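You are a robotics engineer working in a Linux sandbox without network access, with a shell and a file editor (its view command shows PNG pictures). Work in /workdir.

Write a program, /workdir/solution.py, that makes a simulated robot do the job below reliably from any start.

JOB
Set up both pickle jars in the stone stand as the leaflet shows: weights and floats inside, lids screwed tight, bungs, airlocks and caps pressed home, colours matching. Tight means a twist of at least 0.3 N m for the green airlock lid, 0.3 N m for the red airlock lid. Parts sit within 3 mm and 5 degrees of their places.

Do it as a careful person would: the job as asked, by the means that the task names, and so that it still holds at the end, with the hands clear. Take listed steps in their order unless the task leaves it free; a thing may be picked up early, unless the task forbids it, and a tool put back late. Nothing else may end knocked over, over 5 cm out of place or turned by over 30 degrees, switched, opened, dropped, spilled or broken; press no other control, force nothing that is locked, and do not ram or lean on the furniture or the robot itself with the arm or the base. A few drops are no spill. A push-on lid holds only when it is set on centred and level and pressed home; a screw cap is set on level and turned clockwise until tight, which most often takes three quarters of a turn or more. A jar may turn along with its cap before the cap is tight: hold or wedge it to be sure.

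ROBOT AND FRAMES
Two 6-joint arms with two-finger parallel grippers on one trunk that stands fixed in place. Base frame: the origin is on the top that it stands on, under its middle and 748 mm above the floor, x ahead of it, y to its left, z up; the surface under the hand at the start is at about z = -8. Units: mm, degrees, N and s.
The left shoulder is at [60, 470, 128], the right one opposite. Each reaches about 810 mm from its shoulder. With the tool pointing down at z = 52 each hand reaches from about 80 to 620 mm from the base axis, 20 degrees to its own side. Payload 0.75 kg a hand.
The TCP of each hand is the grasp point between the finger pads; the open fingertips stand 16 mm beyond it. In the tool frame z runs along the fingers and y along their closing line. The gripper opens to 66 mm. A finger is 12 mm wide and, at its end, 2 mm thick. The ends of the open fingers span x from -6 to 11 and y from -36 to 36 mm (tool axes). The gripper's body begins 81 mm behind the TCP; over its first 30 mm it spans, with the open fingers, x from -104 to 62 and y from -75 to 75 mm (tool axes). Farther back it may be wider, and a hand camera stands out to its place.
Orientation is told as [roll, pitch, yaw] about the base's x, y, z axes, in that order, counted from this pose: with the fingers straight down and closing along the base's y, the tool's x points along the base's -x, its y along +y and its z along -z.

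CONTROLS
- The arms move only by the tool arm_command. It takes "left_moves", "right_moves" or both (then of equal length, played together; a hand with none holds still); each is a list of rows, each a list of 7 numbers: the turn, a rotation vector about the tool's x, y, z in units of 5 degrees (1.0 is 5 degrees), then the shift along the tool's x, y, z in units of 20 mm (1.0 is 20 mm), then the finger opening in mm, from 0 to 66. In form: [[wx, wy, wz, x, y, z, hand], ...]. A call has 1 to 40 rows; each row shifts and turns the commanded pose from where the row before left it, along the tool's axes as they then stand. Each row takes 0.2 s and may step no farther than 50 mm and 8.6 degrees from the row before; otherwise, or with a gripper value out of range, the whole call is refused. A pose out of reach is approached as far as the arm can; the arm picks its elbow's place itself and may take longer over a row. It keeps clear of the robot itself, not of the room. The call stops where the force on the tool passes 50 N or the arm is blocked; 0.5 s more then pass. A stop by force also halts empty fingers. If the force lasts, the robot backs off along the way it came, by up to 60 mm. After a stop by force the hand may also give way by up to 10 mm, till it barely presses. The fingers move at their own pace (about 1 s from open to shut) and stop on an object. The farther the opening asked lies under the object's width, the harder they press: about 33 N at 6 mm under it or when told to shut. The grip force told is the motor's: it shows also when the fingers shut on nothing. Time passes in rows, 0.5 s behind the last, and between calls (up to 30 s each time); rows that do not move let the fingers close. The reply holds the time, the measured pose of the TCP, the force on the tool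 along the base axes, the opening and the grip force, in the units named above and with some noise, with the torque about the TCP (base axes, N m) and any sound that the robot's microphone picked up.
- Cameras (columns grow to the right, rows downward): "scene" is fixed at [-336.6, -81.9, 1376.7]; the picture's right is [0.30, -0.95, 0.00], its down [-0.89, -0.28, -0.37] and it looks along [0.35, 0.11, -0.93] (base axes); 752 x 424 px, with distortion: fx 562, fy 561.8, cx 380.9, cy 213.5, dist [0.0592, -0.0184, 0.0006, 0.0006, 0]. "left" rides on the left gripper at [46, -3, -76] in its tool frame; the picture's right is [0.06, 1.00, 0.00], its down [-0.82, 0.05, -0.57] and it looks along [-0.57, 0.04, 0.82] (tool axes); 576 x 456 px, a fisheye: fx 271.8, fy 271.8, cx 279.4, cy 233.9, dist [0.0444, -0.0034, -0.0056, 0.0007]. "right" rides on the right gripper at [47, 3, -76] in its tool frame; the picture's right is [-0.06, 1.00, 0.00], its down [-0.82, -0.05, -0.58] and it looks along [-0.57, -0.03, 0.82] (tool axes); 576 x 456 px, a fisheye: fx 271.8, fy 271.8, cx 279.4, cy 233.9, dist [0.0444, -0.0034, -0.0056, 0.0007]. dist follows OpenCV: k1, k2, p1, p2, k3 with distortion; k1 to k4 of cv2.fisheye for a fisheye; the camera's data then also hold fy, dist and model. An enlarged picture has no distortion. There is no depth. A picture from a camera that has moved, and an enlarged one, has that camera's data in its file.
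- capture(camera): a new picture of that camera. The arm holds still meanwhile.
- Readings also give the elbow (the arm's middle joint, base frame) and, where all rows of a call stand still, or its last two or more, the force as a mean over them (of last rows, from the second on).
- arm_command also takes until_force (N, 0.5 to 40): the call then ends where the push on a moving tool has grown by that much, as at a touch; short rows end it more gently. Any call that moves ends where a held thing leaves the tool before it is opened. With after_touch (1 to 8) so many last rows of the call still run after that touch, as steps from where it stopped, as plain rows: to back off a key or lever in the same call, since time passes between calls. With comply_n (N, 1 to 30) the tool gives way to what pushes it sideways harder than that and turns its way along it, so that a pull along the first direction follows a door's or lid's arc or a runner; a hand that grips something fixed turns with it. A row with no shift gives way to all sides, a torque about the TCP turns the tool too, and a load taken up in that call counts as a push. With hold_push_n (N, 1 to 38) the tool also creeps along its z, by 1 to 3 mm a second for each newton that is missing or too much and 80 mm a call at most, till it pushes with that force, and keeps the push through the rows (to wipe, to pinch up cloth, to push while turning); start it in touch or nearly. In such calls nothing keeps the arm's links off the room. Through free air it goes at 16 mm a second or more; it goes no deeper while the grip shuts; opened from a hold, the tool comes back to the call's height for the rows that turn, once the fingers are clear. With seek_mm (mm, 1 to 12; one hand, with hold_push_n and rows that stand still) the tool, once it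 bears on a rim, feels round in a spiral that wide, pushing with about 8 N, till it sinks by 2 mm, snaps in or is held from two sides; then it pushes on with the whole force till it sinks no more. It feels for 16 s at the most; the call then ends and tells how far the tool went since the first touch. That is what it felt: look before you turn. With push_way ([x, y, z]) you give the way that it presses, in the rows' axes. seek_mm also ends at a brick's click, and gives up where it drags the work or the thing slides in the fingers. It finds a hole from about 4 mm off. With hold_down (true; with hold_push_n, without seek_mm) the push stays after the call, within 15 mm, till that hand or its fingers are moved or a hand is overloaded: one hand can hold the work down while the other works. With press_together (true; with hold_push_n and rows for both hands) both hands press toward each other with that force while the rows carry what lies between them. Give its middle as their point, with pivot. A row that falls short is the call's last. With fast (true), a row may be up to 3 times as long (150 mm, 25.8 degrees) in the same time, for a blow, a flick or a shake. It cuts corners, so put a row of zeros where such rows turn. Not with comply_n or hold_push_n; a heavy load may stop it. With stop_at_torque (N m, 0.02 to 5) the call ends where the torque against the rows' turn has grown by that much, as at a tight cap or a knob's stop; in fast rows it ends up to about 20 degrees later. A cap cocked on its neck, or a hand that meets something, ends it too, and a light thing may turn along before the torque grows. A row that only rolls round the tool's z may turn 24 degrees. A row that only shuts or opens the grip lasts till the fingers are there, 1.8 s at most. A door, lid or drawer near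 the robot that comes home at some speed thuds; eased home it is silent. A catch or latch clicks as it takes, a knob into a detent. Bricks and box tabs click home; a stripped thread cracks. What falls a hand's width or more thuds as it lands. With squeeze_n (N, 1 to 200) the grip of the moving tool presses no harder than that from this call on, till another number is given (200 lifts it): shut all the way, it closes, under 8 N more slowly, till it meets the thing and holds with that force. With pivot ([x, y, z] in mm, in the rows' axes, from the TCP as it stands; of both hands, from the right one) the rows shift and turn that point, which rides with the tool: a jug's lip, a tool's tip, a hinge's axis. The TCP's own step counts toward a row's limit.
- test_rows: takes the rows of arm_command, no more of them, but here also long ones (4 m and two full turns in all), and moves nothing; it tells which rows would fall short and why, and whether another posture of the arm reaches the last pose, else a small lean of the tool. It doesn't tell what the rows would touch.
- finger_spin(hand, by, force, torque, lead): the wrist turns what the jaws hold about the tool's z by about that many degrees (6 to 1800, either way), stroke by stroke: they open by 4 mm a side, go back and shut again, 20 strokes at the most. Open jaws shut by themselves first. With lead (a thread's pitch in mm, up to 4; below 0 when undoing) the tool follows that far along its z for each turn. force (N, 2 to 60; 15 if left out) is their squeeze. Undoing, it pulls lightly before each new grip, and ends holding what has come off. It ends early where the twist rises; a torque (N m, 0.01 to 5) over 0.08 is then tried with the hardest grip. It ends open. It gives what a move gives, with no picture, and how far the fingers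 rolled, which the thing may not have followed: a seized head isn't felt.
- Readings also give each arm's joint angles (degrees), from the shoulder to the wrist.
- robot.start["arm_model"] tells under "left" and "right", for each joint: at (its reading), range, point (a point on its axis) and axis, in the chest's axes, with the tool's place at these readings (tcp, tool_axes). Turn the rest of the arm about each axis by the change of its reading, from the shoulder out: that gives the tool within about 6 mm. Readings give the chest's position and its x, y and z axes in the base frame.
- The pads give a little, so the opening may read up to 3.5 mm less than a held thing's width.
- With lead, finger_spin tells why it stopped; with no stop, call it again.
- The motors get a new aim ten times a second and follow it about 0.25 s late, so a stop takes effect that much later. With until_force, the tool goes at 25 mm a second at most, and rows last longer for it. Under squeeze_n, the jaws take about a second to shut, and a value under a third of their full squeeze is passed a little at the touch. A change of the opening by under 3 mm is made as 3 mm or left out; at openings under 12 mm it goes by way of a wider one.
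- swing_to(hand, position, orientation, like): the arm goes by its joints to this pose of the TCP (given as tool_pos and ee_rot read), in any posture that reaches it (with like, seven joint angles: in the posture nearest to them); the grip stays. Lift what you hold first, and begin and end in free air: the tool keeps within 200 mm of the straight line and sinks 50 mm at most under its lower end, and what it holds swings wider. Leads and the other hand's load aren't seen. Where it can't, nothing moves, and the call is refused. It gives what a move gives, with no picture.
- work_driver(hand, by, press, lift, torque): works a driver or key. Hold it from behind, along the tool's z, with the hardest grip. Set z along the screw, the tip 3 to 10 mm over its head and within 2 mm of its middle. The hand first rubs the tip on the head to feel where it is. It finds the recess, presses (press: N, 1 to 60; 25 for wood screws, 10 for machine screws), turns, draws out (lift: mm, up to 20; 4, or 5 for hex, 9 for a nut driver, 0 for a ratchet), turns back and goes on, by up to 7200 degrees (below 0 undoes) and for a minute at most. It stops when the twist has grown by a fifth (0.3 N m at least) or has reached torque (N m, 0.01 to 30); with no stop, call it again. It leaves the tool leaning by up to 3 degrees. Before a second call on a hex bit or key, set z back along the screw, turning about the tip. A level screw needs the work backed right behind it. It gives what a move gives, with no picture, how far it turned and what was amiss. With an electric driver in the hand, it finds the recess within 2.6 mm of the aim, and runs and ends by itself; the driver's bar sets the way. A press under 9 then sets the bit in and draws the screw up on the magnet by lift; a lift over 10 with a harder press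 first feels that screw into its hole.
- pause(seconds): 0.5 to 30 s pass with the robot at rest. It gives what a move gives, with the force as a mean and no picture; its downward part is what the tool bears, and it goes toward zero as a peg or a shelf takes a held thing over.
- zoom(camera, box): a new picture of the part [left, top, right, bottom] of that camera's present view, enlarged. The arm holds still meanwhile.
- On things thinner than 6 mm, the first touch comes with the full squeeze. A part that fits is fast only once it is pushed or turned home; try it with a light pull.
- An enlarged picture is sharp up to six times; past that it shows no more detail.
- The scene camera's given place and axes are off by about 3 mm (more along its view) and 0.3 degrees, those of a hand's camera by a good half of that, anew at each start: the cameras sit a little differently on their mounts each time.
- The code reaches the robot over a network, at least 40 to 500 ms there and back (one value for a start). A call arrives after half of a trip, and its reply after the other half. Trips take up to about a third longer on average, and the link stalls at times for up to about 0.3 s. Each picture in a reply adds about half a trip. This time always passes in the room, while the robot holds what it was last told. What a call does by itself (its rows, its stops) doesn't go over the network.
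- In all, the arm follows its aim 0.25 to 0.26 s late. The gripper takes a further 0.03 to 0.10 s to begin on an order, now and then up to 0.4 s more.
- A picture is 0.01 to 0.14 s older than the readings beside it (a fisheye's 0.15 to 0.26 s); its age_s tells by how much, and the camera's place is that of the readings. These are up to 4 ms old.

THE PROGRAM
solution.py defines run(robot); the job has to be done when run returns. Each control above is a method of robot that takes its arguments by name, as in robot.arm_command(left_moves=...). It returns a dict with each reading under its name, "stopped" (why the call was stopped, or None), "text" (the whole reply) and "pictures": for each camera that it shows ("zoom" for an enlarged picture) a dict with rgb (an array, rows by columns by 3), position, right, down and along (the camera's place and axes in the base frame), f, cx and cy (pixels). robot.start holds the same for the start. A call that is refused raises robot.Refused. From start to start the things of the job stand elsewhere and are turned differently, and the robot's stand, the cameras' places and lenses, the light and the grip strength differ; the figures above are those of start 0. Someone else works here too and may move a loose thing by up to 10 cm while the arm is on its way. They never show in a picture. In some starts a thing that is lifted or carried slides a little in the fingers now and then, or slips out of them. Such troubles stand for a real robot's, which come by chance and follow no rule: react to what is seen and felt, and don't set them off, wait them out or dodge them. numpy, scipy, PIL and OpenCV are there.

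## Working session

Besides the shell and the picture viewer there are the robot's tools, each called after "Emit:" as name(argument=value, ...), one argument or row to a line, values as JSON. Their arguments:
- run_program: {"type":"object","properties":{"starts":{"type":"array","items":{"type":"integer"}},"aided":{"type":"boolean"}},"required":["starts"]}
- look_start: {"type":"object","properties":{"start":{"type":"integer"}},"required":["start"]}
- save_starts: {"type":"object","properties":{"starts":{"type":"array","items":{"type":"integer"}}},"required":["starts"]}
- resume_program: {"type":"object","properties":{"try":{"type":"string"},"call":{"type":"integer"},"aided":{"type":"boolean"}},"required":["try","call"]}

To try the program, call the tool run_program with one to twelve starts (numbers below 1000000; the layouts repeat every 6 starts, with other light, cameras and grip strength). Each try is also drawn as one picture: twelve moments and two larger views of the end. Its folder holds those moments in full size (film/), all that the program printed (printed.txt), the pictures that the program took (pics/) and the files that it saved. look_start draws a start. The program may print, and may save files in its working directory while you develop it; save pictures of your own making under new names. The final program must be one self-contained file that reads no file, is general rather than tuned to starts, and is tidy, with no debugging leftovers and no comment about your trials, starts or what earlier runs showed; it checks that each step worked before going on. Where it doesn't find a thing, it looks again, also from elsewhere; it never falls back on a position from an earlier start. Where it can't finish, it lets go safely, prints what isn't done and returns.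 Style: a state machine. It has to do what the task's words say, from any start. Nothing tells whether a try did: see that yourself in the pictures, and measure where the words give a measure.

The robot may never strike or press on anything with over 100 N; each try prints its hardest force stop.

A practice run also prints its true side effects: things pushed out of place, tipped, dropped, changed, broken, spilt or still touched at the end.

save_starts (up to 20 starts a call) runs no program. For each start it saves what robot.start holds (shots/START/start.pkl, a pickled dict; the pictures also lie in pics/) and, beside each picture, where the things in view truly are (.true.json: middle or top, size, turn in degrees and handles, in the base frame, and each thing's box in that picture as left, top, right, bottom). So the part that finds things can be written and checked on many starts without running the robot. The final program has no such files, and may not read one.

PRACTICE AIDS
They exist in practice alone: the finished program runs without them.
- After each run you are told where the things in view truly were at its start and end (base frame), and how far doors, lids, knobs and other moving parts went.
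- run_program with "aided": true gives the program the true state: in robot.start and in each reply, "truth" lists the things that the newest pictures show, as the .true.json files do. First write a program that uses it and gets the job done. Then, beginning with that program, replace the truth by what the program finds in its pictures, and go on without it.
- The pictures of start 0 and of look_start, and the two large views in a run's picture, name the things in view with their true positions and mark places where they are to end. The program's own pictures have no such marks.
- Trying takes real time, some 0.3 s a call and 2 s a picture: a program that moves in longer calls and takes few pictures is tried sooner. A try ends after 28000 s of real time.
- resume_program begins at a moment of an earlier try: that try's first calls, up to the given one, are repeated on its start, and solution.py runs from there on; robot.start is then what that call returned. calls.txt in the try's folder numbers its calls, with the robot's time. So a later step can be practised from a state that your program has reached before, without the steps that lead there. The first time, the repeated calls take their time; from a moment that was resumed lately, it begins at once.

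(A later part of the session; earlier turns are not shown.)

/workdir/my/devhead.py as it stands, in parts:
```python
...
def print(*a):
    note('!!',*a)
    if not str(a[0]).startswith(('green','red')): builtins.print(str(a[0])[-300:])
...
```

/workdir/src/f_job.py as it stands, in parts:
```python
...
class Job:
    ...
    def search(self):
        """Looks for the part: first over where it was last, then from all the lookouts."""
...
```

```bash
cd /workdir && cat src/b_vision.py
```

```text
# ---------------------------------------------------------------------------- pictures

class View:
    """One picture of a hand camera, with its lens and the arm's joint angles."""

    def __init__(self, picture, arm, joints):
        self.arm, self.joints = arm, joints
        self.focal = np.array([picture['f'], picture.get('fy', picture['f'])])
        self.centre = np.array([picture['cx'], picture['cy']])
        self.fisheye = picture['dist'] if picture.get('model') == 'fisheye' else None
        self.size = np.array(picture['rgb'].shape[1::-1])
        self.rgb = cv2.GaussianBlur(np.float32(picture['rgb'] / arm.cast), (0, 0), 0.8)
        self._tensors = {}

    def balance(self, grey):
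        """Takes the cast that a grey thing shows out of this and the camera's later pictures."""
        self.rgb /= grey / grey.mean()
        self.arm.cast *= grey / grey.mean()

    def project(self, points):
        """Pixels of points given in the camera's frame."""
        across, depth = points[..., :2], points[..., 2:]
        if self.fisheye is None:
            return across / np.maximum(depth, 1e-3) * self.focal + self.centre
        radius = np.linalg.norm(across, axis=-1, keepdims=True) + 1e-9
        angle = np.minimum(np.arctan2(radius, depth), 1.3)
        bent = angle * np.polyval([*self.fisheye[::-1], 1], angle ** 2)
        return across * bent / radius * self.focal + self.centre

    def flow(self, pose, points):
        """Pixel motion (n x 2 x 6) of a thing's points for a twist of the thing."""
        here = self.project(carry(pose, points))
        shift = np.stack([self.project(carry(pose, points + 0.01 * axis)) - here
                          for axis in np.eye(3)], -1) / 0.01
        return np.concatenate([shift, np.cross(points[:, None], shift)], -1)

    def shows(self, pixels, margin=4):
        inside = np.all((pixels > margin) & (pixels < self.size - 1 - margin), axis=-1)
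        if self.fisheye is not None:
            inside &= np.linalg.norm(pixels - self.centre, axis=-1) < 1.03 * self.focal[0]
        return inside

    def sample(self, pixels):
        """Colours at a two-dimensional array of pixels."""
        return cv2.remap(self.rgb, pixels.astype(np.float32), None, cv2.INTER_CUBIC,
                         borderMode=cv2.BORDER_REPLICATE)

    def nearest(self, image, pixels):
        index = np.clip(np.rint(pixels), 0, self.size - 1).astype(np.int32)
        return image[index[..., 1], index[..., 0]]

    def edgeness(self, pixels, normals, faint, blur=1):
        """From 0 to 1: how clearly an edge with this normal runs through each pixel."""
        if blur not in self._tensors:
            image = cv2.GaussianBlur(self.rgb, (0, 0), 0.7 * blur)
            gx, gy = (cv2.Sobel(image, -1, *order, scale=blur ** 0.5 / 8)
                      for order in ((1, 0), (0, 1)))
            self._tensors[blur] = np.dstack([(a * b).sum(2)
                                             for a, b in ((gx, gx), (gx, gy), (gy, gy))])
        xx, xy, yy = np.moveaxis(self.nearest(self._tensors[blur], pixels), -1, 0)
        nx, ny = np.moveaxis(normals.astype(np.float32), -1, 0)
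        across = xx * nx * nx + 2 * xy * nx * ny + yy * ny * ny
        excess = np.maximum(np.sqrt(abs(across)) - 2 * np.sqrt(abs(xx + yy - across)), 0)
        return excess / (excess + faint)

    def edge_offsets(self, pixels, normals, reach, faint):
        """Distance along each normal to the likeliest edge, and that edge's weight."""
        steps = np.arange(-reach - 1, reach + 1.01, 0.5)
        line = pixels[:, None] + steps[:, None] * normals[:, None]
        side = normal_to(normals)[:, None]
        profile = sum(self.sample(line + k * side) for k in (-2, 0, 2)) / 3
        slope = np.linalg.norm(profile[:, 2:] - profile[:, :-2], axis=2)
        before, here, after = slope[:, :-2], slope[:, 1:-1], slope[:, 2:]
        merit = np.sqrt(here) * np.exp(-(steps[2:-2] / reach) ** 2)
        merit[(here < before) | (here <= after)] = 0
        best = np.arange(len(pixels)), merit.argmax(1)
        bend = np.minimum(before[best] - 2 * here[best] + after[best], -1e-6)
        offsets = steps[2:-2][best[1]] + np.clip((before - after)[best] / bend / 4, -0.5, 0.5)
        clarity = self.edgeness(pixels + offsets[:, None] * normals, normals, faint)
        return offsets, clarity * (merit[best] > 0)


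def tint(rgb):
    """Logarithms of red and of blue over green."""
    logs = np.log(np.maximum(rgb, 0) + 8)
    return logs[..., 0] - logs[..., 1], logs[..., 2] - logs[..., 1]


def has_colour(rgb, colour):
    red, blue = tint(rgb)
    if colour == 'green':
        return (red < -0.17) & (blue < -0.2)
    if colour == 'red':
        return (red > 0.4) & (blue > -0.45)
    if colour == 'tomato':
        return (red < 0.15) & (blue < -0.36)
    if colour == 'pepper':
        return red > 0.28
    return (abs(red) < 0.22) & (blue > -0.27) & (rgb[..., 1] > 50)


def likeness(rgb, colour):
    """From 0 to 1 for each pixel. Pickles behind glass are told from the wood around them."""
    like = has_colour(rgb, colour).astype(np.float32)
    if colour in ('tomato', 'pepper'):
        red, blue = tint(rgb)
        wood = np.median(np.r_[red[(blue < -0.15) & (rgb[..., 1] > 50)], 0.2])
        like *= np.clip((red - wood) / (0.6 if colour == 'pepper' else -0.25), 0, 1)
    return like


# ---------------------------------------------------------------------------- shapes

def circle(radius, count=96):
    angles = np.arange(count) * 2 * np.pi / count
    return radius * np.c_[np.cos(angles), np.sin(angles)]


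def rounded_square(half, corner):
    arc = circle(corner, 40)
    return arc + (half - corner) * np.sign(arc + 1e-6 * arc[:, ::-1] * (-1, 1))


def loop(outline, height):
    points = np.c_[outline, np.full(len(outline), height)]
    return np.vstack([points, points[:1]])


def rectangle(middle, half_x, half_y, height):
    """Four lines that stop short of the corners."""
    corners = loop(np.array([(1, 1), (-1, 1), (-1, -1), (1, -1)]) * (half_x, half_y)
                   + (middle, 0), height)
    return [np.array([a + 4 * unit(b - a), b - 4 * unit(b - a)])
            for a, b in zip(corners, corners[1:])]


class Shape:
    """What a thing looks like, about the middle of its foot.

    lines: sharp edges; walls: (outline, low, high), seen by their silhouettes;
    tubes: (inner radius, outer radius, low, high) and hull: what hides other things;
    face: points that show its colour; faint: the contrast to expect of its edges;
    least: the share of its edges that has to be in sight.
    """

    def __init__(self, lines, walls=(), tubes=(), hull=None, face=(), faint=3.0, least=0.2):
        self.lines, self.walls, self.tubes = lines, walls, tubes
        self.planes = None if hull is None else ConvexHull(hull).equations
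        self.face, self.faint, self.least = np.array(face, float), faint, least
        corners = np.vstack(lines)
        self.height = corners[:, 2].max()
        self.radius = np.linalg.norm(corners[:, :2], axis=1).max()

    def squashed(self, way, share):
        """The shape when it is narrower by this share along way, and bulges a little across it."""
        stretch = np.eye(3) + share * (np.diag([0.1, 0.1, 0]) - 1.1 * np.outer(way, way))
        return Shape([line @ stretch for line in self.lines], tubes=self.tubes, face=self.face)

    def edges(self, eye, spacing):
        """Points on the edges as seen from eye, their directions and their lines' numbers."""
        lines = list(self.lines)
        for outline, low, high in self.walls:
            rays = outline - eye[:2]
            if np.linalg.norm(eye[:2]) > 1.1 * np.linalg.norm(outline, axis=1).max():
                bearing = (rays @ (eye[1], -eye[0])) / (rays @ -eye[:2])
                lines += [np.array([(*outline[k], low + 1), (*outline[k], high - 1)])
                          for k in (bearing.argmin(), bearing.argmax())]
        points, ways, numbers = [], [], []
        for number, line in enumerate(lines):
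            along = np.r_[0, np.linalg.norm(np.diff(line, axis=0), axis=1).cumsum()]
            count = int(np.clip(along[-1] / spacing, 2, 64))
            marks = (np.arange(count) + 0.5) / count * along[-1]
            behind, ahead = (np.stack([np.interp(marks + d, along, c) for c in line.T], 1)
                             for d in (-0.3, 0.3))
            points.append((behind + ahead) / 2)
            ways.append(unit(ahead - behind))
            numbers += [number] * count
        return np.vstack(points), np.vstack(ways), np.array(numbers)

    def hides(self, points, eye, margin):
        """Whether the thing, grown by margin, lies between eye and each point."""
        rays = eye - points
        hidden = np.zeros(len(points), bool)
        for inner, outer, low, high in self.tubes:
            rises = np.array([[low - margin], [high + margin]]) - points[:, 2]
            first, last = np.clip(np.sort(rises / (rays[:, 2] + 1e-9), axis=0), 0, 1)
            closest = -(points * rays)[:, :2].sum(1) / ((rays[:, :2] ** 2).sum(1) + 1e-9)
            near, a, b = (np.linalg.norm((points + t[:, None] * rays)[:, :2], axis=1)
                          for t in (np.clip(closest, first, last), first, last))
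            hidden |= (last > first) & (near < outer + margin) & (np.maximum(a, b) > inner - margin)
        if self.planes is not None:
            outside = points @ self.planes[:, :3].T + self.planes[:, 3] - margin
            rate = rays @ self.planes[:, :3].T + 1e-9
            first = np.where(rate < 0, -outside / rate, 0).max(1)
            hidden |= np.where(rate > 0, -outside / rate, 1).min(1) > np.maximum(first, 0)
        return hidden


def turned_shape(rings, tubes, face, **looks):
    """A round thing: its rings and those of its face are (radius, height)."""
    return Shape([loop(circle(r), z) for r, z in rings],
                 [(circle(outer), low, high) for _, outer, low, high in tubes if high - low > 6],
                 tubes, face=np.vstack([loop(circle(r, 10), z)[:-1] for r, z in face]), **looks)


POCKET_PITCH, POCKET_FLOOR, STAND_HEIGHT, BOARD = 52, 12, 34, 10
JAR_BODY = rounded_square(29.1, 13.3)

SHAPES = {
    'stand': Shape(
        rectangle(0, 97.7, 45.5, STAND_HEIGHT) + rectangle(POCKET_PITCH, 30.8, 30.8, STAND_HEIGHT)
        + rectangle(-POCKET_PITCH, 30.8, 30.8, STAND_HEIGHT),
        hull=list(itertools.product((-97, 97), (-45, 45), (0, STAND_HEIGHT))),
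        face=[(x, y, STAND_HEIGHT) for x in (-90, -45, 0, 45, 90) for y in (-38, 38)], least=0.1),
    'jar': Shape(
        [loop(circle(r), 132) for r in (25.1, 21.9)] + [loop(JAR_BODY, z) for z in (104.5, 0)],
        [(JAR_BODY, 8, 104)], hull=np.vstack([loop(JAR_BODY[::3], z) for z in (0, 103.5)]),
        face=[(x, y, z) for x in (-11, 11) for y in (-11, 11) for z in (40, 65, 90)],
        faint=1.2),
    'weight': turned_shape([(19, 11.3), (5, 26)], [(0, 19, 0, 11.3), (0, 6.5, 11.3, 24.5)],
                           [(13, 11.3)], faint=2.0),
    'lid': turned_shape([(29, 18), (29, 0), (14, 22), (9.4, 22)],
                        [(9.4, 29, 0, 18), (9.4, 14, 18, 22)], [(22, 18)]),
    'bung': turned_shape([(12.5, 19), (4.75, 17.9), (12.5, 7)], [(4.75, 12.5, 7, 19)], [(9, 19)]),
    'airlock': turned_shape([(16.5, 73), (14.1, 73), (16.5, 20), (3.4, 64)],
                            [(14.1, 16.5, 20, 73)], [(2, 64), (9, 64), (15, 73)], faint=2.0),
    'float': turned_shape([(9, 34), (11, 32), (11, 0)], [(0, 11, 0, 32)], [(5, 34)], faint=2.0),
    'cap': turned_shape([(17.5, 12), (19.5, 10), (19.5, 0)], [(0, 19.5, 0, 10)],
                        [(2, 12), (9, 12), (14, 12)]),
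}

# One finger in the tool's axes; y counts outward from the plane of its tip.
FINGER_EDGES = np.array([[(8, 0, 15.8), (0, -0.1, 15.9)], [(-0.6, -0.2, 13.7), (-18.9, 4.2, -43.4)],
                         [(10, 0.8, 14.3), (17.2, 9.7, -16.4)]])
FINGER_HULL = np.array([(9.5, 0, 16), (-0.5, 0, 16), (9.5, 2, 16), (-0.5, 2, 16), (-26, 6.4, -60),
                        (18, 4, -30), (20.5, 15.9, -30), (22, 45, -55), (-24, 45, -60)])
FINGERS = {side: Shape(FINGER_EDGES * (1, side, 1), hull=FINGER_HULL * (1, side, 1))
           for side in (-1, 1)}
OPEN_JAWS = Shape([(line + (0, 33, 0)) * (1, side, 1) for side in (-1, 1) for line in FINGER_EDGES])
POST = turned_shape([(50, 80)], [(0, 50, -10, 80), (0, 32, 80, 900)], [(40, 80)])


# ---------------------------------------------------------------------------- fitting

class Fit:
    """Fits the edges of a shape to a picture.

    pose is where the shape is expected in the camera's frame, spread the covariance of a
    twist from there, and screens are the (shape, pose) of whatever may hide it.
    """

    def __init__(self, view, shape, pose, spread, screens):
        self.view, self.shape, self.expected, self.screens = view, shape, pose, screens
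        self.spread = spread + np.diag([0.1 ** 2] * 3 + [(0.15 * DEG) ** 2] * 3)
        self.twist, self.support = np.zeros(6), 0.0
        self.pixel = np.linalg.norm(pose[:3, 3]) / view.focal[0]
        self.choose_points()

    @property
    def pose(self):
        return self.expected @ nudge(self.twist)

    def in_sight(self, points):
        seen = carry(self.pose, points)
        visible = self.view.shows(self.view.project(seen))
        for shape, pose in self.screens:
            back = inverse(pose)
            visible &= ~shape.hides(carry(back, seen), back[:3, 3], 0.5 + 2 * self.pixel)
        return visible

    def choose_points(self):
        eye = inverse(self.pose)[:3, 3]
        points, ways, numbers = self.shape.edges(eye, 4 * self.pixel)
        open_to_eye = ~self.shape.hides(points, eye, -0.3)
        keep = open_to_eye & self.in_sight(points)
        self.points, self.ways, self.numbers = points[keep], ways[keep], numbers[keep]
        self.share = keep.sum() / max(open_to_eye.sum(), 1) if keep.sum() >= 12 else 0.0

    def linearise(self):
        self.pixels = self.view.project(carry(self.pose, self.points))
        self.flow = self.view.flow(self.pose, self.points)
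        self.normals = normal_to(np.einsum('nij,nj->ni', self.flow[..., :3], self.ways))
        self.gain = np.einsum('ni,nij->nj', self.normals, self.flow)

    def scan(self):
        """Tries a grid of twists, coarse to fine, along the ways that change the picture most."""
        self.linearise()
        root = np.linalg.cholesky(self.spread)
        power, ways = np.linalg.eigh(root.T @ self.gain.T @ self.gain @ root / len(self.points))
        sigma = np.sqrt(np.maximum(power, 1e-9))
        reach, middles = 3.5 * sigma, [np.zeros(6)]
        thin = slice(None, None, len(self.points) // 120 + 1)
        flow = (self.flow[thin] @ root @ ways / sigma).astype(np.float32)
        while reach.max() > 1.5:
            step = 1.0
            while np.prod(2 * np.floor(reach / step) + 1) * len(middles) > 12000:
                step *= 1.25
            axes = [np.arange(-n, n + 1) * step for n in np.floor(reach / step)]
            grid = np.stack(np.meshgrid(*axes), -1).reshape(-1, 6)
            grid = np.vstack([grid + middle for middle in middles])
            pixels = self.pixels[thin] + np.einsum('nij,gj->gni', flow, grid.astype(np.float32))
            score = self.view.edgeness(pixels, self.normals[thin], self.shape.faint,
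                                       int(np.ceil(step / 1.6))).mean(1)
            score -= 0.004 * ((grid / sigma) ** 2).sum(1)
            middles = grid[np.argsort(-score)[:1 if step == 1 else 12]]
            reach = np.minimum(reach, step)
        self.twist = root @ ways @ (middles[0] / sigma)

    def refine(self, reach):
        """Moves the edges onto the picture's; each line may lie a little off as a whole."""
        self.linearise()
        offsets, weights = self.view.edge_offsets(self.pixels, self.normals, reach,
                                                  self.shape.faint)
        design = np.c_[self.gain, self.numbers[:, None] == np.unique(self.numbers)]
        wanted = offsets + self.gain @ self.twist
        stiffness = np.eye(design.shape[1]) / (0.25 ** 2 + (0.12 / self.pixel) ** 2)
        stiffness[:6, :6] = np.linalg.inv(self.spread)
        left = offsets
        for _ in range(4):
            agreement = weights / (1 + (left / (0.4 * reach)) ** 2) ** 2
            weighted = design.T * agreement / 0.6 ** 2
            normal = weighted @ design + stiffness
            solution = np.linalg.solve(normal, weighted @ wanted)
            left = wanted - design @ solution
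        self.twist, self.remaining = solution[:6], np.linalg.inv(normal)[:6, :6]
        self.support = np.mean(np.minimum(2 * weights, 1) * (abs(left) < 0.9))
        self.surprise = np.sqrt(self.twist @ stiffness[:6, :6] @ self.twist)

    def run(self):
        """Returns the fit itself, or None where too little of the shape is in sight."""
        for stage in (self.scan, *(functools.partial(self.refine, r) for r in (3.5, 2.5, 2))):
            if self.share < self.shape.least:
                return None
            stage()
            self.choose_points()
        return self

    def face_colours(self):
        face = self.shape.face[self.in_sight(self.shape.face)]
        return self.view.nearest(self.view.rgb, self.view.project(carry(self.pose, face)))

    def colour_share(self, colour):
        colours = self.face_colours()
        return has_colour(colours, colour).mean() if len(colours) else 1.0

    def mottle(self):
        """How unevenly bright the face is."""
        colours = self.face_colours()
        return np.log(colours.sum(1) + 24).std() if len(colours) else 0.0
```

```bash
cd /workdir && cat src/c_world.py
```

```text
# ---------------------------------------------------------------------------- estimation

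def variances(shift, rise, tilt, turn):
    """Covariance of a twist: sideways and upward in mm, tilt and turn in degrees."""
    return np.diag(np.square([shift, shift, rise, tilt * DEG, tilt * DEG, turn * DEG]))


class Belief:
    """Mean and covariance of everything that is estimated."""

    def __init__(self):
        self.x, self.cov = np.zeros(0), np.zeros((0, 0))

    def add(self, sigmas):
        indices = np.arange(len(sigmas)) + len(self.x)
        self.x = np.r_[self.x, np.zeros(len(sigmas))]
        self.cov = np.pad(self.cov, (0, len(sigmas)))
        self.cov[indices, indices] = np.square(sigmas)
        return indices

    def replace(self, indices, rows, noise):
        """The errors of these entries become rows @ (all errors) plus noise."""
        cross = rows @ self.cov
        cross[:, indices] = cross @ rows.T + noise
        self.cov[indices], self.cov[:, indices] = cross, cross.T

    def absorb(self, pose_of, rows, fit):
        gain = self.cov @ rows.T @ np.linalg.inv(fit.spread)
        target = fit.expected @ nudge(rows @ gain @ fit.twist)
        self.x = self.x + gain @ fit.twist
        self.x += gain @ between(pose_of(self.x), target)
        self.cov -= gain @ (fit.spread - fit.remaining) @ gain.T
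        self.cov = (self.cov + self.cov.T) / 2


class Linkage:
    """One arm's chain of joints, with the errors that its readings don't show."""

    JOINTS = [0, 1, 3, 4, 5, 6]
    OFFSET, GAIN, SAG = slice(0, 6), slice(6, 12), slice(12, 14)
    LINKS, LOCAL, MOUNT = slice(14, 44), slice(44, 50), slice(50, 56)
    LOCAL_NOISE = variances(0.9, 0.9, 0.2, 0.15)
    ELBOW, STRETCHED = 2, 13 * DEG

    def __init__(self, start, side, belief):
        model, chest = start['arm_model'][side], np.array(start['chest position'])
        zero, axes, points = (np.array(model[key])[self.JOINTS] for key in ('at', 'axis', 'point'))
        self.zero, self.axes, self.points = zero * DEG, unit(axes), points + chest
        self.tool_at_zero = frame_with_axes(model['tcp'] + chest, model['tool_axes'])
        self.lens = inverse(read_pose(start, side)) @ camera_pose(start['pictures'][side])
        self.belief, self.last_look = belief, self.zero
        self.indices = belief.add(np.r_[
            [3 * DEG] * 6, [1 * DEG] * 6, [1 * DEG] * 2, [4] * 3, [1 * DEG] * 3,
            ([1] * 3 + [0.3 * DEG] * 3) * 4, np.diag(self.LOCAL_NOISE) ** 0.5,
            [1.3, 1.3, 1.8], [0.2 * DEG] * 3])

    def chain(self, joints, x=None):
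        """The pose of each joint's link and of the tool: as read, or with the errors in x."""
        error = np.zeros(len(self.indices)) if x is None else x[self.indices]
        angles = (joints - self.zero) * (1 + error[self.GAIN]) + error[self.OFFSET]
        angles[1:3] += error[self.SAG] * np.sin([joints[1], joints[1] + joints[2]])
        flaws = np.r_[error[self.LINKS], error[self.LOCAL]].reshape(6, 6)
        pose, links, previous = np.eye(4), [], np.zeros(3)
        for axis, point, angle, flaw in zip(self.axes, self.points, angles, flaws):
            pose = pose @ frame(point - previous + flaw[:3], flaw[3:]) @ frame(turn=axis * angle)
            links.append(pose)
            previous = point
        return links, pose @ frame(-previous) @ self.tool_at_zero

    def tool(self, joints, x=None):
        return self.chain(joints, x)[1]

    def mount(self, x):
        return self.lens @ nudge(x[self.indices[self.MOUNT]])

    def solve(self, goal, joints, x=None, tip=None):
        """The joint angles near the given ones that put the tool at goal, or nearest to it.

        With tip, a point of the tool, the wrist stays as it is and only that point is placed.
        """
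        used, offset = (6, np.eye(4)) if tip is None else (3, frame(tip))
        weights = np.repeat([1, 1000], 3)
        for _ in range(25):
            links, tool = self.chain(joints, x)
            tool = tool @ offset
            miss = (between(tool, goal @ offset).reshape(2, 3) @ tool[:3, :3].T).ravel()
            axes = np.array([link[:3, :3] @ axis for link, axis in zip(links, self.axes)])
            levers = tool[:3, 3] - np.array([link[:3, 3] for link in links])
            jacobian = (np.c_[np.cross(axes, levers), axes] * weights).T[:used, :used]
            least = np.where(np.arange(used) == self.ELBOW, self.STRETCHED - joints[:used], -np.inf)
            step = lsq_linear(jacobian, (miss * weights)[:used], (least, np.inf), 'bvls').x
            step = np.pad(step, (0, 6 - used))
            joints = joints + step * min(1, 0.5 / (abs(step).max() + 1e-12))
            if abs(step).max() < 1e-3:
                break
        return joints

    def forget(self, travel):
        """The local error fades, and a new one grows, as the arm travels this many mm."""
        kept, local = np.exp(-0.5 * (travel / 110) ** 2), self.indices[self.LOCAL]
        self.belief.x[local] *= kept
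        self.belief.replace(local, kept * np.eye(len(self.belief.x))[local],
                            (1 - kept ** 2) * self.LOCAL_NOISE)

    def look_from(self, joints):
        self.forget(np.linalg.norm((joints - self.last_look) * (400, 400, 400, 200, 200, 0)))
        self.last_look = joints


def read_pose(reply, side):
    turn = Rotation.from_euler('xyz', reply[side + '_ee_rot'], degrees=True)
    return frame(reply[side + '_tool_pos'], turn.as_rotvec()) @ DOWN


def camera_pose(picture):
    return frame_with_axes(picture['position'], [picture[k] for k in ('right', 'down', 'along')])


class Thing:
    """A part's estimated pose: in the room, or in the tool's frame while an arm holds it.

    Once it is seated on a base, it moves with that base.
    """

    def __init__(self, belief, kind, colour=None):
        self.belief, self.kind, self.colour = belief, kind, colour
        self.indices = belief.add(np.ones(6))
        self.anchor = self.holder = self.base = None

    def __str__(self):
        return f'{self.colour} {self.kind}' if self.colour else self.kind

    @property
    def shape(self):
        """A bung is of rubber, and gives between the fingers."""
        if self.kind == 'bung' and self.holder:
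            share = max(23.8 - self.holder.opening, 0) / 25
            return SHAPES['bung'].squashed(self.pose[1, :3], share)
        return SHAPES[self.kind]

    @property
    def looks(self):
        """The colour that its face shows."""
        if self.kind == 'jar':
            return {'green': 'tomato', 'red': 'pepper'}[self.colour]
        return 'pale' if self.kind in ('stand', 'weight', 'float') else self.colour

    @property
    def stack(self):
        """The thing and all that it sits on, from the top down."""
        return [self, *self.base.stack] if self.base else [self]

    @property
    def known(self):
        return self.stack[-1].anchor is not None

    def at(self, x):
        pose = self.anchor @ nudge(x[self.indices])
        return self.base.at(x) @ pose if self.base else pose

    @property
    def pose(self):
        return self.at(self.belief.x)

    @property
    def place(self):
        """The pose in the room, held or not."""
        return self.holder.pose @ self.pose if self.holder else self.pose

    def corners(self, margin):
        outline = circle(self.shape.radius + margin, 8)
        return carry(self.place, np.vstack([loop(outline, z) for z in (0, self.shape.height)]))

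    def define(self, pose_of, noise, holder=None, base=None):
        """From now on it is at pose_of(state) from its holder or base, give or take noise."""
        x = self.belief.x
        anchor, rows = pose_of(x), slopes(pose_of, x, range(len(x)))
        self.belief.replace(self.indices, rows, noise)
        self.anchor, self.holder, self.base = anchor, holder, base
        x[self.indices] = 0

    def loosen(self, noise):
        self.belief.cov[np.ix_(self.indices, self.indices)] += noise


# The share of a thing's edges that a picture has to bear out: to follow it, and to find it anew.
SUPPORT = {'stand': (0.72, 0.72), 'jar': (0.48, 0.48), 'weight': (0.6, 0.72), 'lid': (0.55, 0.62),
           'bung': (0.55, 0.62), 'airlock': (0.6, 0.65), 'float': (0.5, 0.5), 'cap': (0.6, 0.7)}


class World:
    """All that the robot knows of the room, and how pictures add to it."""

    def __init__(self):
        self.belief, self.things, self.arms = Belief(), [], []
        self.table_index = self.belief.add([8])[0]

    def table(self, x):
        return x[self.table_index] - 8

    def new(self, kind, colour=None):
        self.things.append(Thing(self.belief, kind, colour))
        return self.things[-1]

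    def camera(self, view, x):
        return view.arm.linkage.tool(view.joints, x) @ view.arm.linkage.mount(x)

    def in_camera(self, view, thing, x):
        if thing.holder is view.arm:
            return inverse(view.arm.linkage.mount(x)) @ thing.at(x)
        return inverse(self.camera(view, x)) @ thing.at(x)

    def in_view(self, view):
        return [t for t in self.things if t.known and t.holder in (None, view.arm)]

    def finger(self, view, side, x):
        return inverse(view.arm.linkage.mount(x)) @ frame((0, side * view.arm.opening / 2, 0))

    def calibrate_mount(self, view):
        """Finds where the camera truly sits on the hand, from the outline of the open fingers."""
        linkage = view.arm.linkage

        def jaws(x):
            return inverse(linkage.mount(x))

        rows = slopes(jaws, self.belief.x, linkage.indices[Linkage.MOUNT])
        fit = Fit(view, OPEN_JAWS, jaws(self.belief.x), rows @ self.belief.cov @ rows.T, []).run()
        if fit is not None and fit.support > 0.7:
            self.belief.absorb(jaws, rows, fit)

    def screens(self, view, thing):
        x = self.belief.x
        return ([(FINGERS[side], self.finger(view, side, x)) for side in FINGERS]
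                + [(POST, inverse(self.camera(view, x)))]
                + [(other.shape, self.in_camera(view, other, x))
                   for other in self.in_view(view) if other is not thing])

    def match(self, view, thing, slack=None):
        """Fits the thing where it is expected, or up to about slack (a covariance) from there."""
        pose_of = functools.partial(self.in_camera, view, thing)
        rows = slopes(pose_of, self.belief.x,
                      np.concatenate([part.indices for part in (view.arm.linkage, *thing.stack)]))
        spread = rows @ self.belief.cov @ rows.T
        if slack is not None:
            loose = rows[:, thing.stack[-1].indices]
            spread += loose @ slack @ loose.T
        fit = Fit(view, thing.shape, pose_of(self.belief.x), spread, self.screens(view, thing))
        return pose_of, rows, fit.run()

    def merit(self, thing, fit):
        """The share of the edges that the picture bears out, or 0 if the fit isn't believable."""
        least = SUPPORT[thing.kind][0] * (0.8 if thing.holder and thing.kind == 'jar' else 1)
        return fit.support if fit and fit.support > least and fit.surprise < 5.5 else 0.0

    def observe(self, view, thing, slack=None):
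        """True if the thing is there, False if it isn't, None if the picture can't tell.

        With slack, it may also have moved by about that much, along with all that it sits on.
        """
        pose_of, rows, fit = self.match(view, thing)
        if slack is not None and self.merit(thing, fit) < 0.85:
            moved = self.match(view, thing, slack)[2]
            if self.merit(thing, moved) > self.merit(thing, fit) + 0.1:
                thing.stack[-1].loosen(slack)
                fit = moved
        if not self.merit(thing, fit):
            return False if fit is not None and fit.share > 0.45 else None
        self.belief.absorb(pose_of, rows, fit)
        if thing.kind == 'stand' and fit.share > 0.7:
            view.balance(np.median(fit.face_colours(), axis=0))
        return True

    def landmarks(self, view):
        """The things that stand wholly in the picture."""
        back = inverse(self.camera(view, self.belief.x))
        return [thing for thing in self.in_view(view) if thing.holder is None
                and view.shows(view.project(carry(back, thing.corners(0)))).mean() > 0.6]

    def free_colour(self, view, thing):
        """How like the thing's colour each pixel is, where no other known thing shows."""
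        coloured = likeness(view.rgb, thing.looks)
        for other in self.in_view(view):
            if thing not in other.stack and other.kind != 'stand':
                pose = self.in_camera(view, other, self.belief.x)
                outline = carry(pose, np.vstack(other.shape.lines))
                if outline[:, 2].min() > 10:
                    cv2.fillConvexPoly(coloured, cv2.convexHull(np.int32(view.project(outline))), 0)
        return coloured

    def candidates(self, view, thing, middle, level):
        """Places and yaws around middle where the picture resembles the thing."""
        shape, back = thing.shape, inverse(self.camera(view, self.belief.x))
        is_stand, is_jar = thing.kind == 'stand', thing.kind == 'jar'

        def pixels(places, local, yaw):
            local = carry(upright((0, 0, 0), yaw), local)
            return view.project(carry(back, places[:, None] + local))

        ticks = np.arange(-200, 200, 4.0 if is_stand or is_jar else 2.0)
        grid = np.stack(np.meshgrid(ticks + middle[0], ticks + middle[1], level), -1).reshape(-1, 3)
        grid = grid[view.shows(view.project(carry(back, grid + (0, 0, shape.height))), 8)]
        if not is_stand:
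            grid = grid[grid[:, 1] * view.arm.outward > 0]
        coloured, found = self.free_colour(view, thing), []
        points, ways, _ = shape.edges(np.array([0, 0, 300.0]), shape.radius / 4)
        top = points[:, 2] > shape.height - 6
        for yaw in range(0, 180, 5) if is_stand else [0]:
            share = view.nearest(coloured, pixels(grid, shape.face, yaw)).mean(1)
            likely = share > (0.25 if is_jar else 0.6)
            places, score = grid[likely], share[likely]
            if not is_jar:
                here = pixels(places, points[top], yaw)
                normals = normal_to(pixels(places, (points + ways)[top], yaw) - here)
                score = view.edgeness(here, normals, shape.faint, 1 + is_stand).mean(1)
            found.append(np.c_[places, np.full(len(places), yaw), score])
        found, chosen = np.vstack(found), []
        while len(found) and len(chosen) < 7:
            best = found[found[:, 4].argmax()]
            near = np.linalg.norm(found[:, :2] - best[:2], axis=1) < min(shape.radius, 25)
            if is_jar:
                best = found[near & (found[:, 4] > 0.9 * best[4])].mean(0)
            chosen += [best[:4] + (0, 0, 0, yaw) for yaw in (range(-30, 50, 15) if is_jar else [0])]
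            found = found[~near]
        return chosen

    def put_on_ray(self, view, thing, place, rest, doubt):
        """Stands the thing, rest above the table, where the picture shows this place."""
        height = thing.shape.height * (0.6 if thing.kind == 'jar' else 1)
        camera = self.camera(view, self.belief.x)
        sighted = inverse(camera) @ upright(place[:3] + (0, 0, height), place[3])

        def standing(x):
            camera = self.camera(view, x)
            eye, point = camera[:3, 3], (camera @ sighted)[:3, 3]
            level = self.table(x) + rest + height + x[thing.indices[2]]
            hit = eye + (point - eye) * (level - eye[2]) / (point[2] - eye[2])
            return upright(hit - (0, 0, height), yaw_of(camera @ sighted))

        self.belief.x[thing.indices] = 0
        unrelated = np.zeros((6, len(self.belief.x)))
        self.belief.replace(thing.indices, unrelated, np.eye(6) * doubt ** 2)
        shift, turn = {'jar': (4, 5), 'stand': (3, 3)}.get(thing.kind, (1.5, 1))
        thing.define(standing, variances(shift, 0.1, 1.5 if thing.kind == 'airlock' else 0.2, turn))

    def find(self, view, thing, middle, rest, doubt=0.3):
        """Searches the picture for the thing, standing rest (give or take doubt) over the table."""
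        others = [t.pose[:2, 3] for t in self.in_view(view)
                  if thing not in t.stack and t.holder is None]
        bare, rated = all(t.base is not thing for t in self.things), []
        for place in self.candidates(view, thing, middle, self.table(self.belief.x) + rest):
            if all(np.linalg.norm(place[:2] - other) > 22 for other in others):
                self.put_on_ray(view, thing, place, rest, doubt)
                fit = self.match(view, thing)[2]
                if (self.merit(thing, fit) and fit.colour_share(thing.looks) > 0.45
                        and fit.support * fit.share > (SUPPORT[thing.kind][1] if bare else 0.3)
                        and (thing.kind != 'cap' or fit.mottle() < 0.1)):
                    rated.append((fit.support, len(rated), place))
        if rated:
            self.put_on_ray(view, thing, max(rated)[2], rest, doubt)
        if not (rated and self.observe(view, thing)):
            thing.anchor = None
        return thing.known
```

```bash
cd /workdir && cat my/snap.py; python3 my/snap.py runs/034_start* | cut -c1-260 | head -40
```

```text
import sys,re,numpy as np,collections
D=collections.defaultdict(list)
for run in sys.argv[1:]:
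    F=[0]
    for l in open(run+'/notes.txt'):
        p=l.split()
        if l.startswith('=='):
            if p[3]=='release' and st=='press' and not sn: D['nosnap',kind].append(max(F))
            st,kind=p[3],p[5]; F=[0]; sn=False
        elif p[:1]==['mv']:
            F.append(int(float(re.search(r'F \[(.*?)\]',l)[1].split()[2])))
            if 'snap' in l: D[st,kind].append(max(F)); sn=True
for k,v in sorted(D.items()): print(k,len(v),sorted(v)[:3],sorted(v)[-12:])
('nosnap', 'airlock') 7 [25, 25, 25] [25, 25, 25, 26, 26, 26, 26]
('nosnap', 'bung') 6 [28, 39, 39] [28, 39, 39, 40, 41, 43]
('nosnap', 'cap') 5 [21, 22, 24] [21, 22, 24, 27, 28]
('press', 'airlock') 17 [7, 16, 18] [26, 26, 26, 27, 27, 28, 28, 28, 28, 28, 32, 33]
('press', 'bung') 18 [11, 13, 14] [20, 22, 23, 23, 23, 24, 24, 26, 26, 29, 30, 31]
('press', 'cap') 19 [10, 11, 14] [19, 20, 20, 20, 21, 22, 24, 24, 27, 27, 31, 31]
('release', 'cap') 1 [4] [4]
('tamp', 'airlock') 7 [26, 27, 30] [26, 27, 30, 30, 30, 30, 33]
('tamp', 'bung') 6 [25, 28, 30] [25, 28, 30, 30, 31, 33]
('tamp', 'cap') 4 [24, 28, 30] [24, 28, 30, 31]
```

```bash
cd /workdir && cat my/full.py | head -80; cat my/n.sh; cat my/sum.py; ls runs/034_start73
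```

```text
RESUME=None; STOP=None
import os
if os.path.exists('/workdir/my/resume.txt'): exec(open('/workdir/my/resume.txt').read())
def main(robot):
    N=lambda:robot.n+robot.base
    obs=World.observe; log=[]; want=[]
    def observe(w,v,t,slack=None):
        f=w.match(v,t)[2] if t in want else None; r=obs(w,v,t,slack)
        if t in want: log.append(f'{t.kind}:{str(r)[0]}'+(f' {f.support:.2f}/{f.share:.2f} s{f.surprise:.1f}'+(f' c{f.colour_share(t.looks):.1f}' if not r else '') if f else ''))
        w.lastview=v; return r
    World.observe=observe
    lk=Job.look
    def look(j,*a,**k):
        log.clear(); want[:]=a; r=lk(j,*a,**k); want.clear(); note('  look',N(),*log); v=j.world.__dict__.pop('lastview'); draw(j.world,v,j.world.in_view(v),f'v{N():03d}_{j.part.kind}'); return r
    Job.look=look
    st=Job.seat; last=['']
    def seat(j,h): P=j.in_socket(); last[0]=f'{(P[:3,3]-(0,0,h)).round(1)} tilt {tilt_of(P):.1f}'+(f' turned {j.turned:.0f} twist {j.twist:.2f}' if j.turned else ''); st(j,h)
    Job.seat=seat
    snd=Arm.send
    def send(a,aims,rest,**o):
        r=snd(a,aims,rest,**o); j=J[0]; s=''
        if j.part is not None and j.part.known and j.stand.known and j.kit.base_of(j.part).known and a is j.arm:
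            P=j.in_socket()
            if np.linalg.norm(P[:2,3])<12 and j.part.holder: s=f'sock {np.r_[j.socket()[:2,:2]@P[:2,3],P[2,3]].round(1)} tilt {tilt_of(P):.1f}'
        note('    mv',N(),a.side[0],len(aims)-1,s or a.pose[:3,3].round(1),f'yaw {yaw_of(a.pose):.0f} F',a.force.round(),f'T {a.torque[2]:.2f} op {a.opening}',tru(robot,j.part) if j.part is not None and j.part.colour and robot.truth else '',robot.last.get('heard') or '',(r or '')[:70]); return r
    Arm.send=send
    if RESUME: job,name=load(RESUME,robot); state=getattr(job,name)
    else: job=Job(robot); state=job.survey
    J=[job]
    while state is not None:
        job.world.__dict__.pop('lastview',None)
        dump((job,state.__name__),robot,f'{state.__name__} {job.part}')
        if STOP and STOP(job,state.__name__): break
        if state.__name__=='next_part' and job.part in (job.kit.done if job.kit else []): note('## placed',job.part,last[0],f'setbacks {job.setbacks}')
        n=job.setbacks; state=job.advance(state)
        if job.setbacks>n: note('## SETBACK',N())
#!/bin/bash
# n.sh run from to
awk -v a=$2 -v b=$3 '{n=($1=="==")?$3:$2; if ($1=="##") n=p; p=n; if (n+0>=a && n+0<=b) print}' /workdir/runs/$1/notes.txt | sed 's/  */ /g; s/\[ /[/g; s/ \]/]/g; s/\. / /g; s/\.\]/]/g; s/^ mv //' | cut -c1-${4:-170}
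# short account of full runs
import sys,re,pickle,collections,numpy as np
HOME={'jar':61,'weight':110,'lid':124.5,'bung':138,'airlock':166.5,'float':180,'cap':200}
for run in sys.argv[1:]:
    L=pickle.load(open(run+'/log.pkl','rb')); T={}; lines=open(run+'/notes.txt').read().split('\n')
    heard=collections.Counter(str(r.get('heard')) for _,_,r in L if r.get('heard'))
    for _,_,r in L:
        for t in r.get('truth') or []:
            if 'size' in t: T[t['name'].split()[-1],t['centre'][1]>T.get(('stand',0),{'centre':[0,0]})['centre'][1] if 'stand' not in t['name'] else 0]=t
    bad=[f"{k}{'RL'[int(s)]} {t['centre']} t{t['tilt']}" for (k,s),t in T.items() if k in HOME and (abs(t['centre'][2]-T['stand',0]['centre'][2]-HOME[k])>1.1 or t['tilt']>2 or np.linalg.norm(np.subtract(t['centre'],T['jar',s]['centre'])[:2])>2.3)]
    worst=[]
    for l in lines:
        m=re.match(r'## placed (\w+ \w+) \[(.*)\] tilt (\S+)(.*)setb',l)
        if m:
            o=np.array(m[2].split(),float)
            if np.linalg.norm(o[:2])>1.6 or abs(o[2])>1.6 or float(m[3])>2 or 'lid' in m[1]: worst.append(f"{m[1]} {o} t{m[3]}{m[4]}".replace('  ',' ') if 'lid' not in m[1] or abs(o).max()>1.6 else m[4].strip())
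    fails=[' '.join(l.split()[1:]) for l in lines if l.startswith('  look') and re.search(r'(?<!stand):[FN]|stand:F',l) and not re.search('bung:[FN]|airlock:N',l)]
    fz=max(max(abs(r[s+'_contact_force'][2]) for s in('left','right')) for _,_,r in L if 'left_contact_force' in r)
    print(run[5:],dict(heard),f'Fmax {fz:.0f}','tamp'*sum(l.startswith('==') and ' tamp ' in l for l in lines),'TRUTH-BAD '+'; '.join(bad) if bad else 'truth ok' if T else '','|','; '.join(worst),'|','; '.join(fails[:4]),'| setbacks',[b.split()[-1]+a[2:] for a,b in zip(lines,lines[1:]) if 'SETBACK' in b][:5])
calls.txt
film
film.png
log.pkl
notes.txt
pics
printed.txt
solution.py
state_0.pkl
state_108.pkl
state_110.pkl
state_112.pkl
state_113.pkl
state_118.pkl
state_124.pkl
state_126.pkl
state_131.pkl
state_136.pkl
state_142.pkl
state_148.pkl
state_154.pkl
state_156.pkl
state_158.pkl
state_159.pkl
state_165.pkl
state_171.pkl
state_176.pkl
state_184.pkl
state_196.pkl
state_213.pkl
state_217.pkl
state_219.pkl
state_220.pkl
state_225.pkl
state_239.pkl
state_24.pkl
state_244.pkl
state_254.pkl
state_268.pkl
state_282.pkl
state_286.pkl
state_288.pkl
state_289.pkl
state_29.pkl
state_294.pkl
state_300.pkl
state_306.pkl
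state_310.pkl
state_321.pkl
state_323.pkl
state_325.pkl
state_338.pkl
state_340.pkl
state_341.pkl
state_346.pkl
state_35.pkl
state_351.pkl
state_357.pkl
state_361.pkl
state_371.pkl
state_373.pkl
state_375.pkl
state_388.pkl
state_390.pkl
state_391.pkl
state_397.pkl
state_40.pkl
state_402.pkl
state_408.pkl
state_418.pkl
state_427.pkl
state_429.pkl
state_431.pkl
state_443.pkl
state_445.pkl
state_446.pkl
state_451.pkl
state_457.pkl
state_463.pkl
state_469.pkl
state_477.pkl
state_479.pkl
state_48.pkl
state_481.pkl
state_494.pkl
state_496.pkl
state_497.pkl
state_50.pkl
state_502.pkl
state_512.pkl
state_518.pkl
state_52.pkl
state_523.pkl
state_525.pkl
state_527.pkl
state_528.pkl
state_53.pkl
state_533.pkl
state_540.pkl
state_546.pkl
state_558.pkl
state_560.pkl
state_562.pkl
state_563.pkl
state_568.pkl
state_573.pkl
state_579.pkl
state_58.pkl
state_584.pkl
state_589.pkl
state_591.pkl
state_593.pkl
state_594.pkl
state_599.pkl
state_605.pkl
state_611.pkl
state_620.pkl
state_625.pkl
state_627.pkl
state_629.pkl
state_630.pkl
state_64.pkl
state_69.pkl
state_77.pkl
state_79.pkl
state_81.pkl
state_82.pkl
state_87.pkl
state_92.pkl
state_98.pkl
v027_jar.jpg
v029_jar.jpg
v035_jar.jpg
v038_jar.jpg
v040_jar.jpg
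v048_jar.jpg
v051_jar.jpg
v052_jar.jpg
v056_jar.jpg
v058_jar.jpg
v064_jar.jpg
v067_jar.jpg
v069_jar.jpg
v077_jar.jpg
v080_jar.jpg
v081_jar.jpg
v085_weight.jpg
v087_weight.jpg
v092_weight.jpg
v095_weight.jpg
v096_weight.jpg
v098_weight.jpg
v108_weight.jpg
v111_weight.jpg
v112_weight.jpg
v116_weight.jpg
v118_weight.jpg
v124_weight.jpg
v134_weight.jpg
v136_weight.jpg
v142_weight.jpg
v145_weight.jpg
v146_weight.jpg
v148_weight.jpg
v154_weight.jpg
v157_weight.jpg
v158_weight.jpg
v163_lid.jpg
v165_lid.jpg
v171_lid.jpg
v173_lid.jpg
v174_lid.jpg
v176_lid.jpg
v184_lid.jpg
v218_lid.jpg
v219_lid.jpg
v223_lid.jpg
v225_lid.jpg
v239_lid.jpg
v241_lid.jpg
v242_lid.jpg
v244_lid.jpg
v254_lid.jpg
v287_lid.jpg
v288_lid.jpg
v292_bung.jpg
v294_bung.jpg
v300_bung.jpg
v303_bung.jpg
v304_bung.jpg
v306_bung.jpg
v310_bung.jpg
v324_bung.jpg
v325_bung.jpg
v339_bung.jpg
v340_bung.jpg
v344_bung.jpg
v346_bung.jpg
v351_bung.jpg
v354_bung.jpg
v355_bung.jpg
v357_bung.jpg
v361_bung.jpg
v374_bung.jpg
v375_bung.jpg
v389_bung.jpg
v390_bung.jpg
v395_airlock.jpg
v397_airlock.jpg
v402_airlock.jpg
v405_airlock.jpg
v406_airlock.jpg
v408_airlock.jpg
v418_airlock.jpg
v430_airlock.jpg
v431_airlock.jpg
v444_airlock.jpg
v445_airlock.jpg
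v449_airlock.jpg
v451_airlock.jpg
v457_airlock.jpg
v460_airlock.jpg
v461_airlock.jpg
v463_airlock.jpg
v469_airlock.jpg
v480_airlock.jpg
v481_airlock.jpg
v495_airlock.jpg
v496_airlock.jpg
v500_float.jpg
v502_float.jpg
v512_float.jpg
v515_float.jpg
v516_float.jpg
v518_float.jpg
v523_float.jpg
v526_float.jpg
v527_float.jpg
v531_float.jpg
v533_float.jpg
v540_float.jpg
v543_float.jpg
v544_float.jpg
v546_float.jpg
v558_float.jpg
v561_float.jpg
v562_float.jpg
v566_cap.jpg
v568_cap.jpg
v573_cap.jpg
v576_cap.jpg
v577_cap.jpg
v579_cap.jpg
v584_cap.jpg
v592_cap.jpg
v593_cap.jpg
v597_cap.jpg
v599_cap.jpg
v605_cap.jpg
v608_cap.jpg
v609_cap.jpg
v611_cap.jpg
v620_cap.jpg
v628_cap.jpg
v629_cap.jpg
```

```bash
cd /workdir && cat > my/pressh.py <<'EOF'
# heights and forces during 'press'
import sys,re
kindw=sys.argv[1]
for run in sys.argv[2:]:
    out=[];st=kind=None
    for l in open(run+'/notes.txt'):
        p=l.split()
        if l.startswith('=='):
            if st=='press' and kind==kindw: print(run[-2:],' '.join(out))
            st,kind=p[3],p[5] if len(p)>5 else None; out=[]
        elif p[:1]==['mv'] and st=='press':
            m=re.search(r'sock \[(.*?)\]',l)
            F=int(float(re.search(r'F \[(.*?)\]',l)[1].split()[2]))
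            out.append(f"{float(m[1].split()[2]) if m else 0:.1f}/{F}"+('*' if 'snap' in l else ''))
EOF
python3 my/pressh.py bung runs/034_start*
```

```text
69 16.8/2 16.3/22 15.4/22* 15.5/9
69 16.7/14 15.7/20* 15.7/5
70 17.1/4 16.7/10 15.8/16* 15.7/3
70 17.4/9 16.9/11* 16.8/4
71 16.6/8 16.4/20 16.4/21 15.8/22 13.2/21 13.1/33 13.1/41 13.3/12
71 17.5/5 17.1/20 17.2/23 16.8/24 15.5/25 13.0/26 12.4/40 12.3/43 13.6/4
72 16.9/3 16.7/12 16.6/16 15.6/24* 15.7/14
72 17.1/3 16.8/19 16.5/17 16.5/22 15.9/23* 15.9/6
73 17.2/1 16.8/11 16.8/13 16.7/20 16.2/19 13.6/21 13.4/39 13.4/39 13.4/36 13.4/40 13.6/6
73 17.3/4 16.9/10 16.8/15 16.8/17 15.9/23 13.4/24 13.2/36 13.1/39 13.5/7 13.5/2
74 16.9/10 16.9/10 16.9/14 16.9/18 16.8/21 15.7/23* 15.6/8
74 17.1/2 17.0/15 16.9/17 15.9/15* 15.9/4
75 17.0/13 16.1/14* 16.1/6
75 16.8/7 15.6/13* 15.7/4
76 17.9/9 17.7/19 17.6/22 17.5/23 16.3/24* 16.3/8
76 17.3/-1 16.8/10 16.9/13 16.9/18 16.1/22 15.5/24 12.4/22 11.0/39 11.5/10
77 17.0/5 16.9/10 16.9/14 16.8/22 16.7/24 16.7/28 15.8/28 14.5/30* 14.5/6
77 16.6/9 16.4/20 16.0/21 16.0/20 14.6/25 14.5/25 11.9/28 12.1/8
78 17.3/6 16.7/14 16.6/19 16.6/22 16.5/25 16.0/29* 16.0/5
78 17.3/10 17.2/18 16.8/20 16.8/20 16.7/24 15.8/31* 15.9/4
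79 17.1/4 17.0/13 16.9/16 16.8/26 15.8/18* 15.6/10
79 16.2/14 16.1/19 16.0/23 15.9/25 15.7/25 14.6/26* 14.7/12
80 17.1/8 17.0/11 16.9/15 16.5/18 15.7/19* 15.6/8
80 16.8/2 16.6/16 15.7/23* 15.7/10
```

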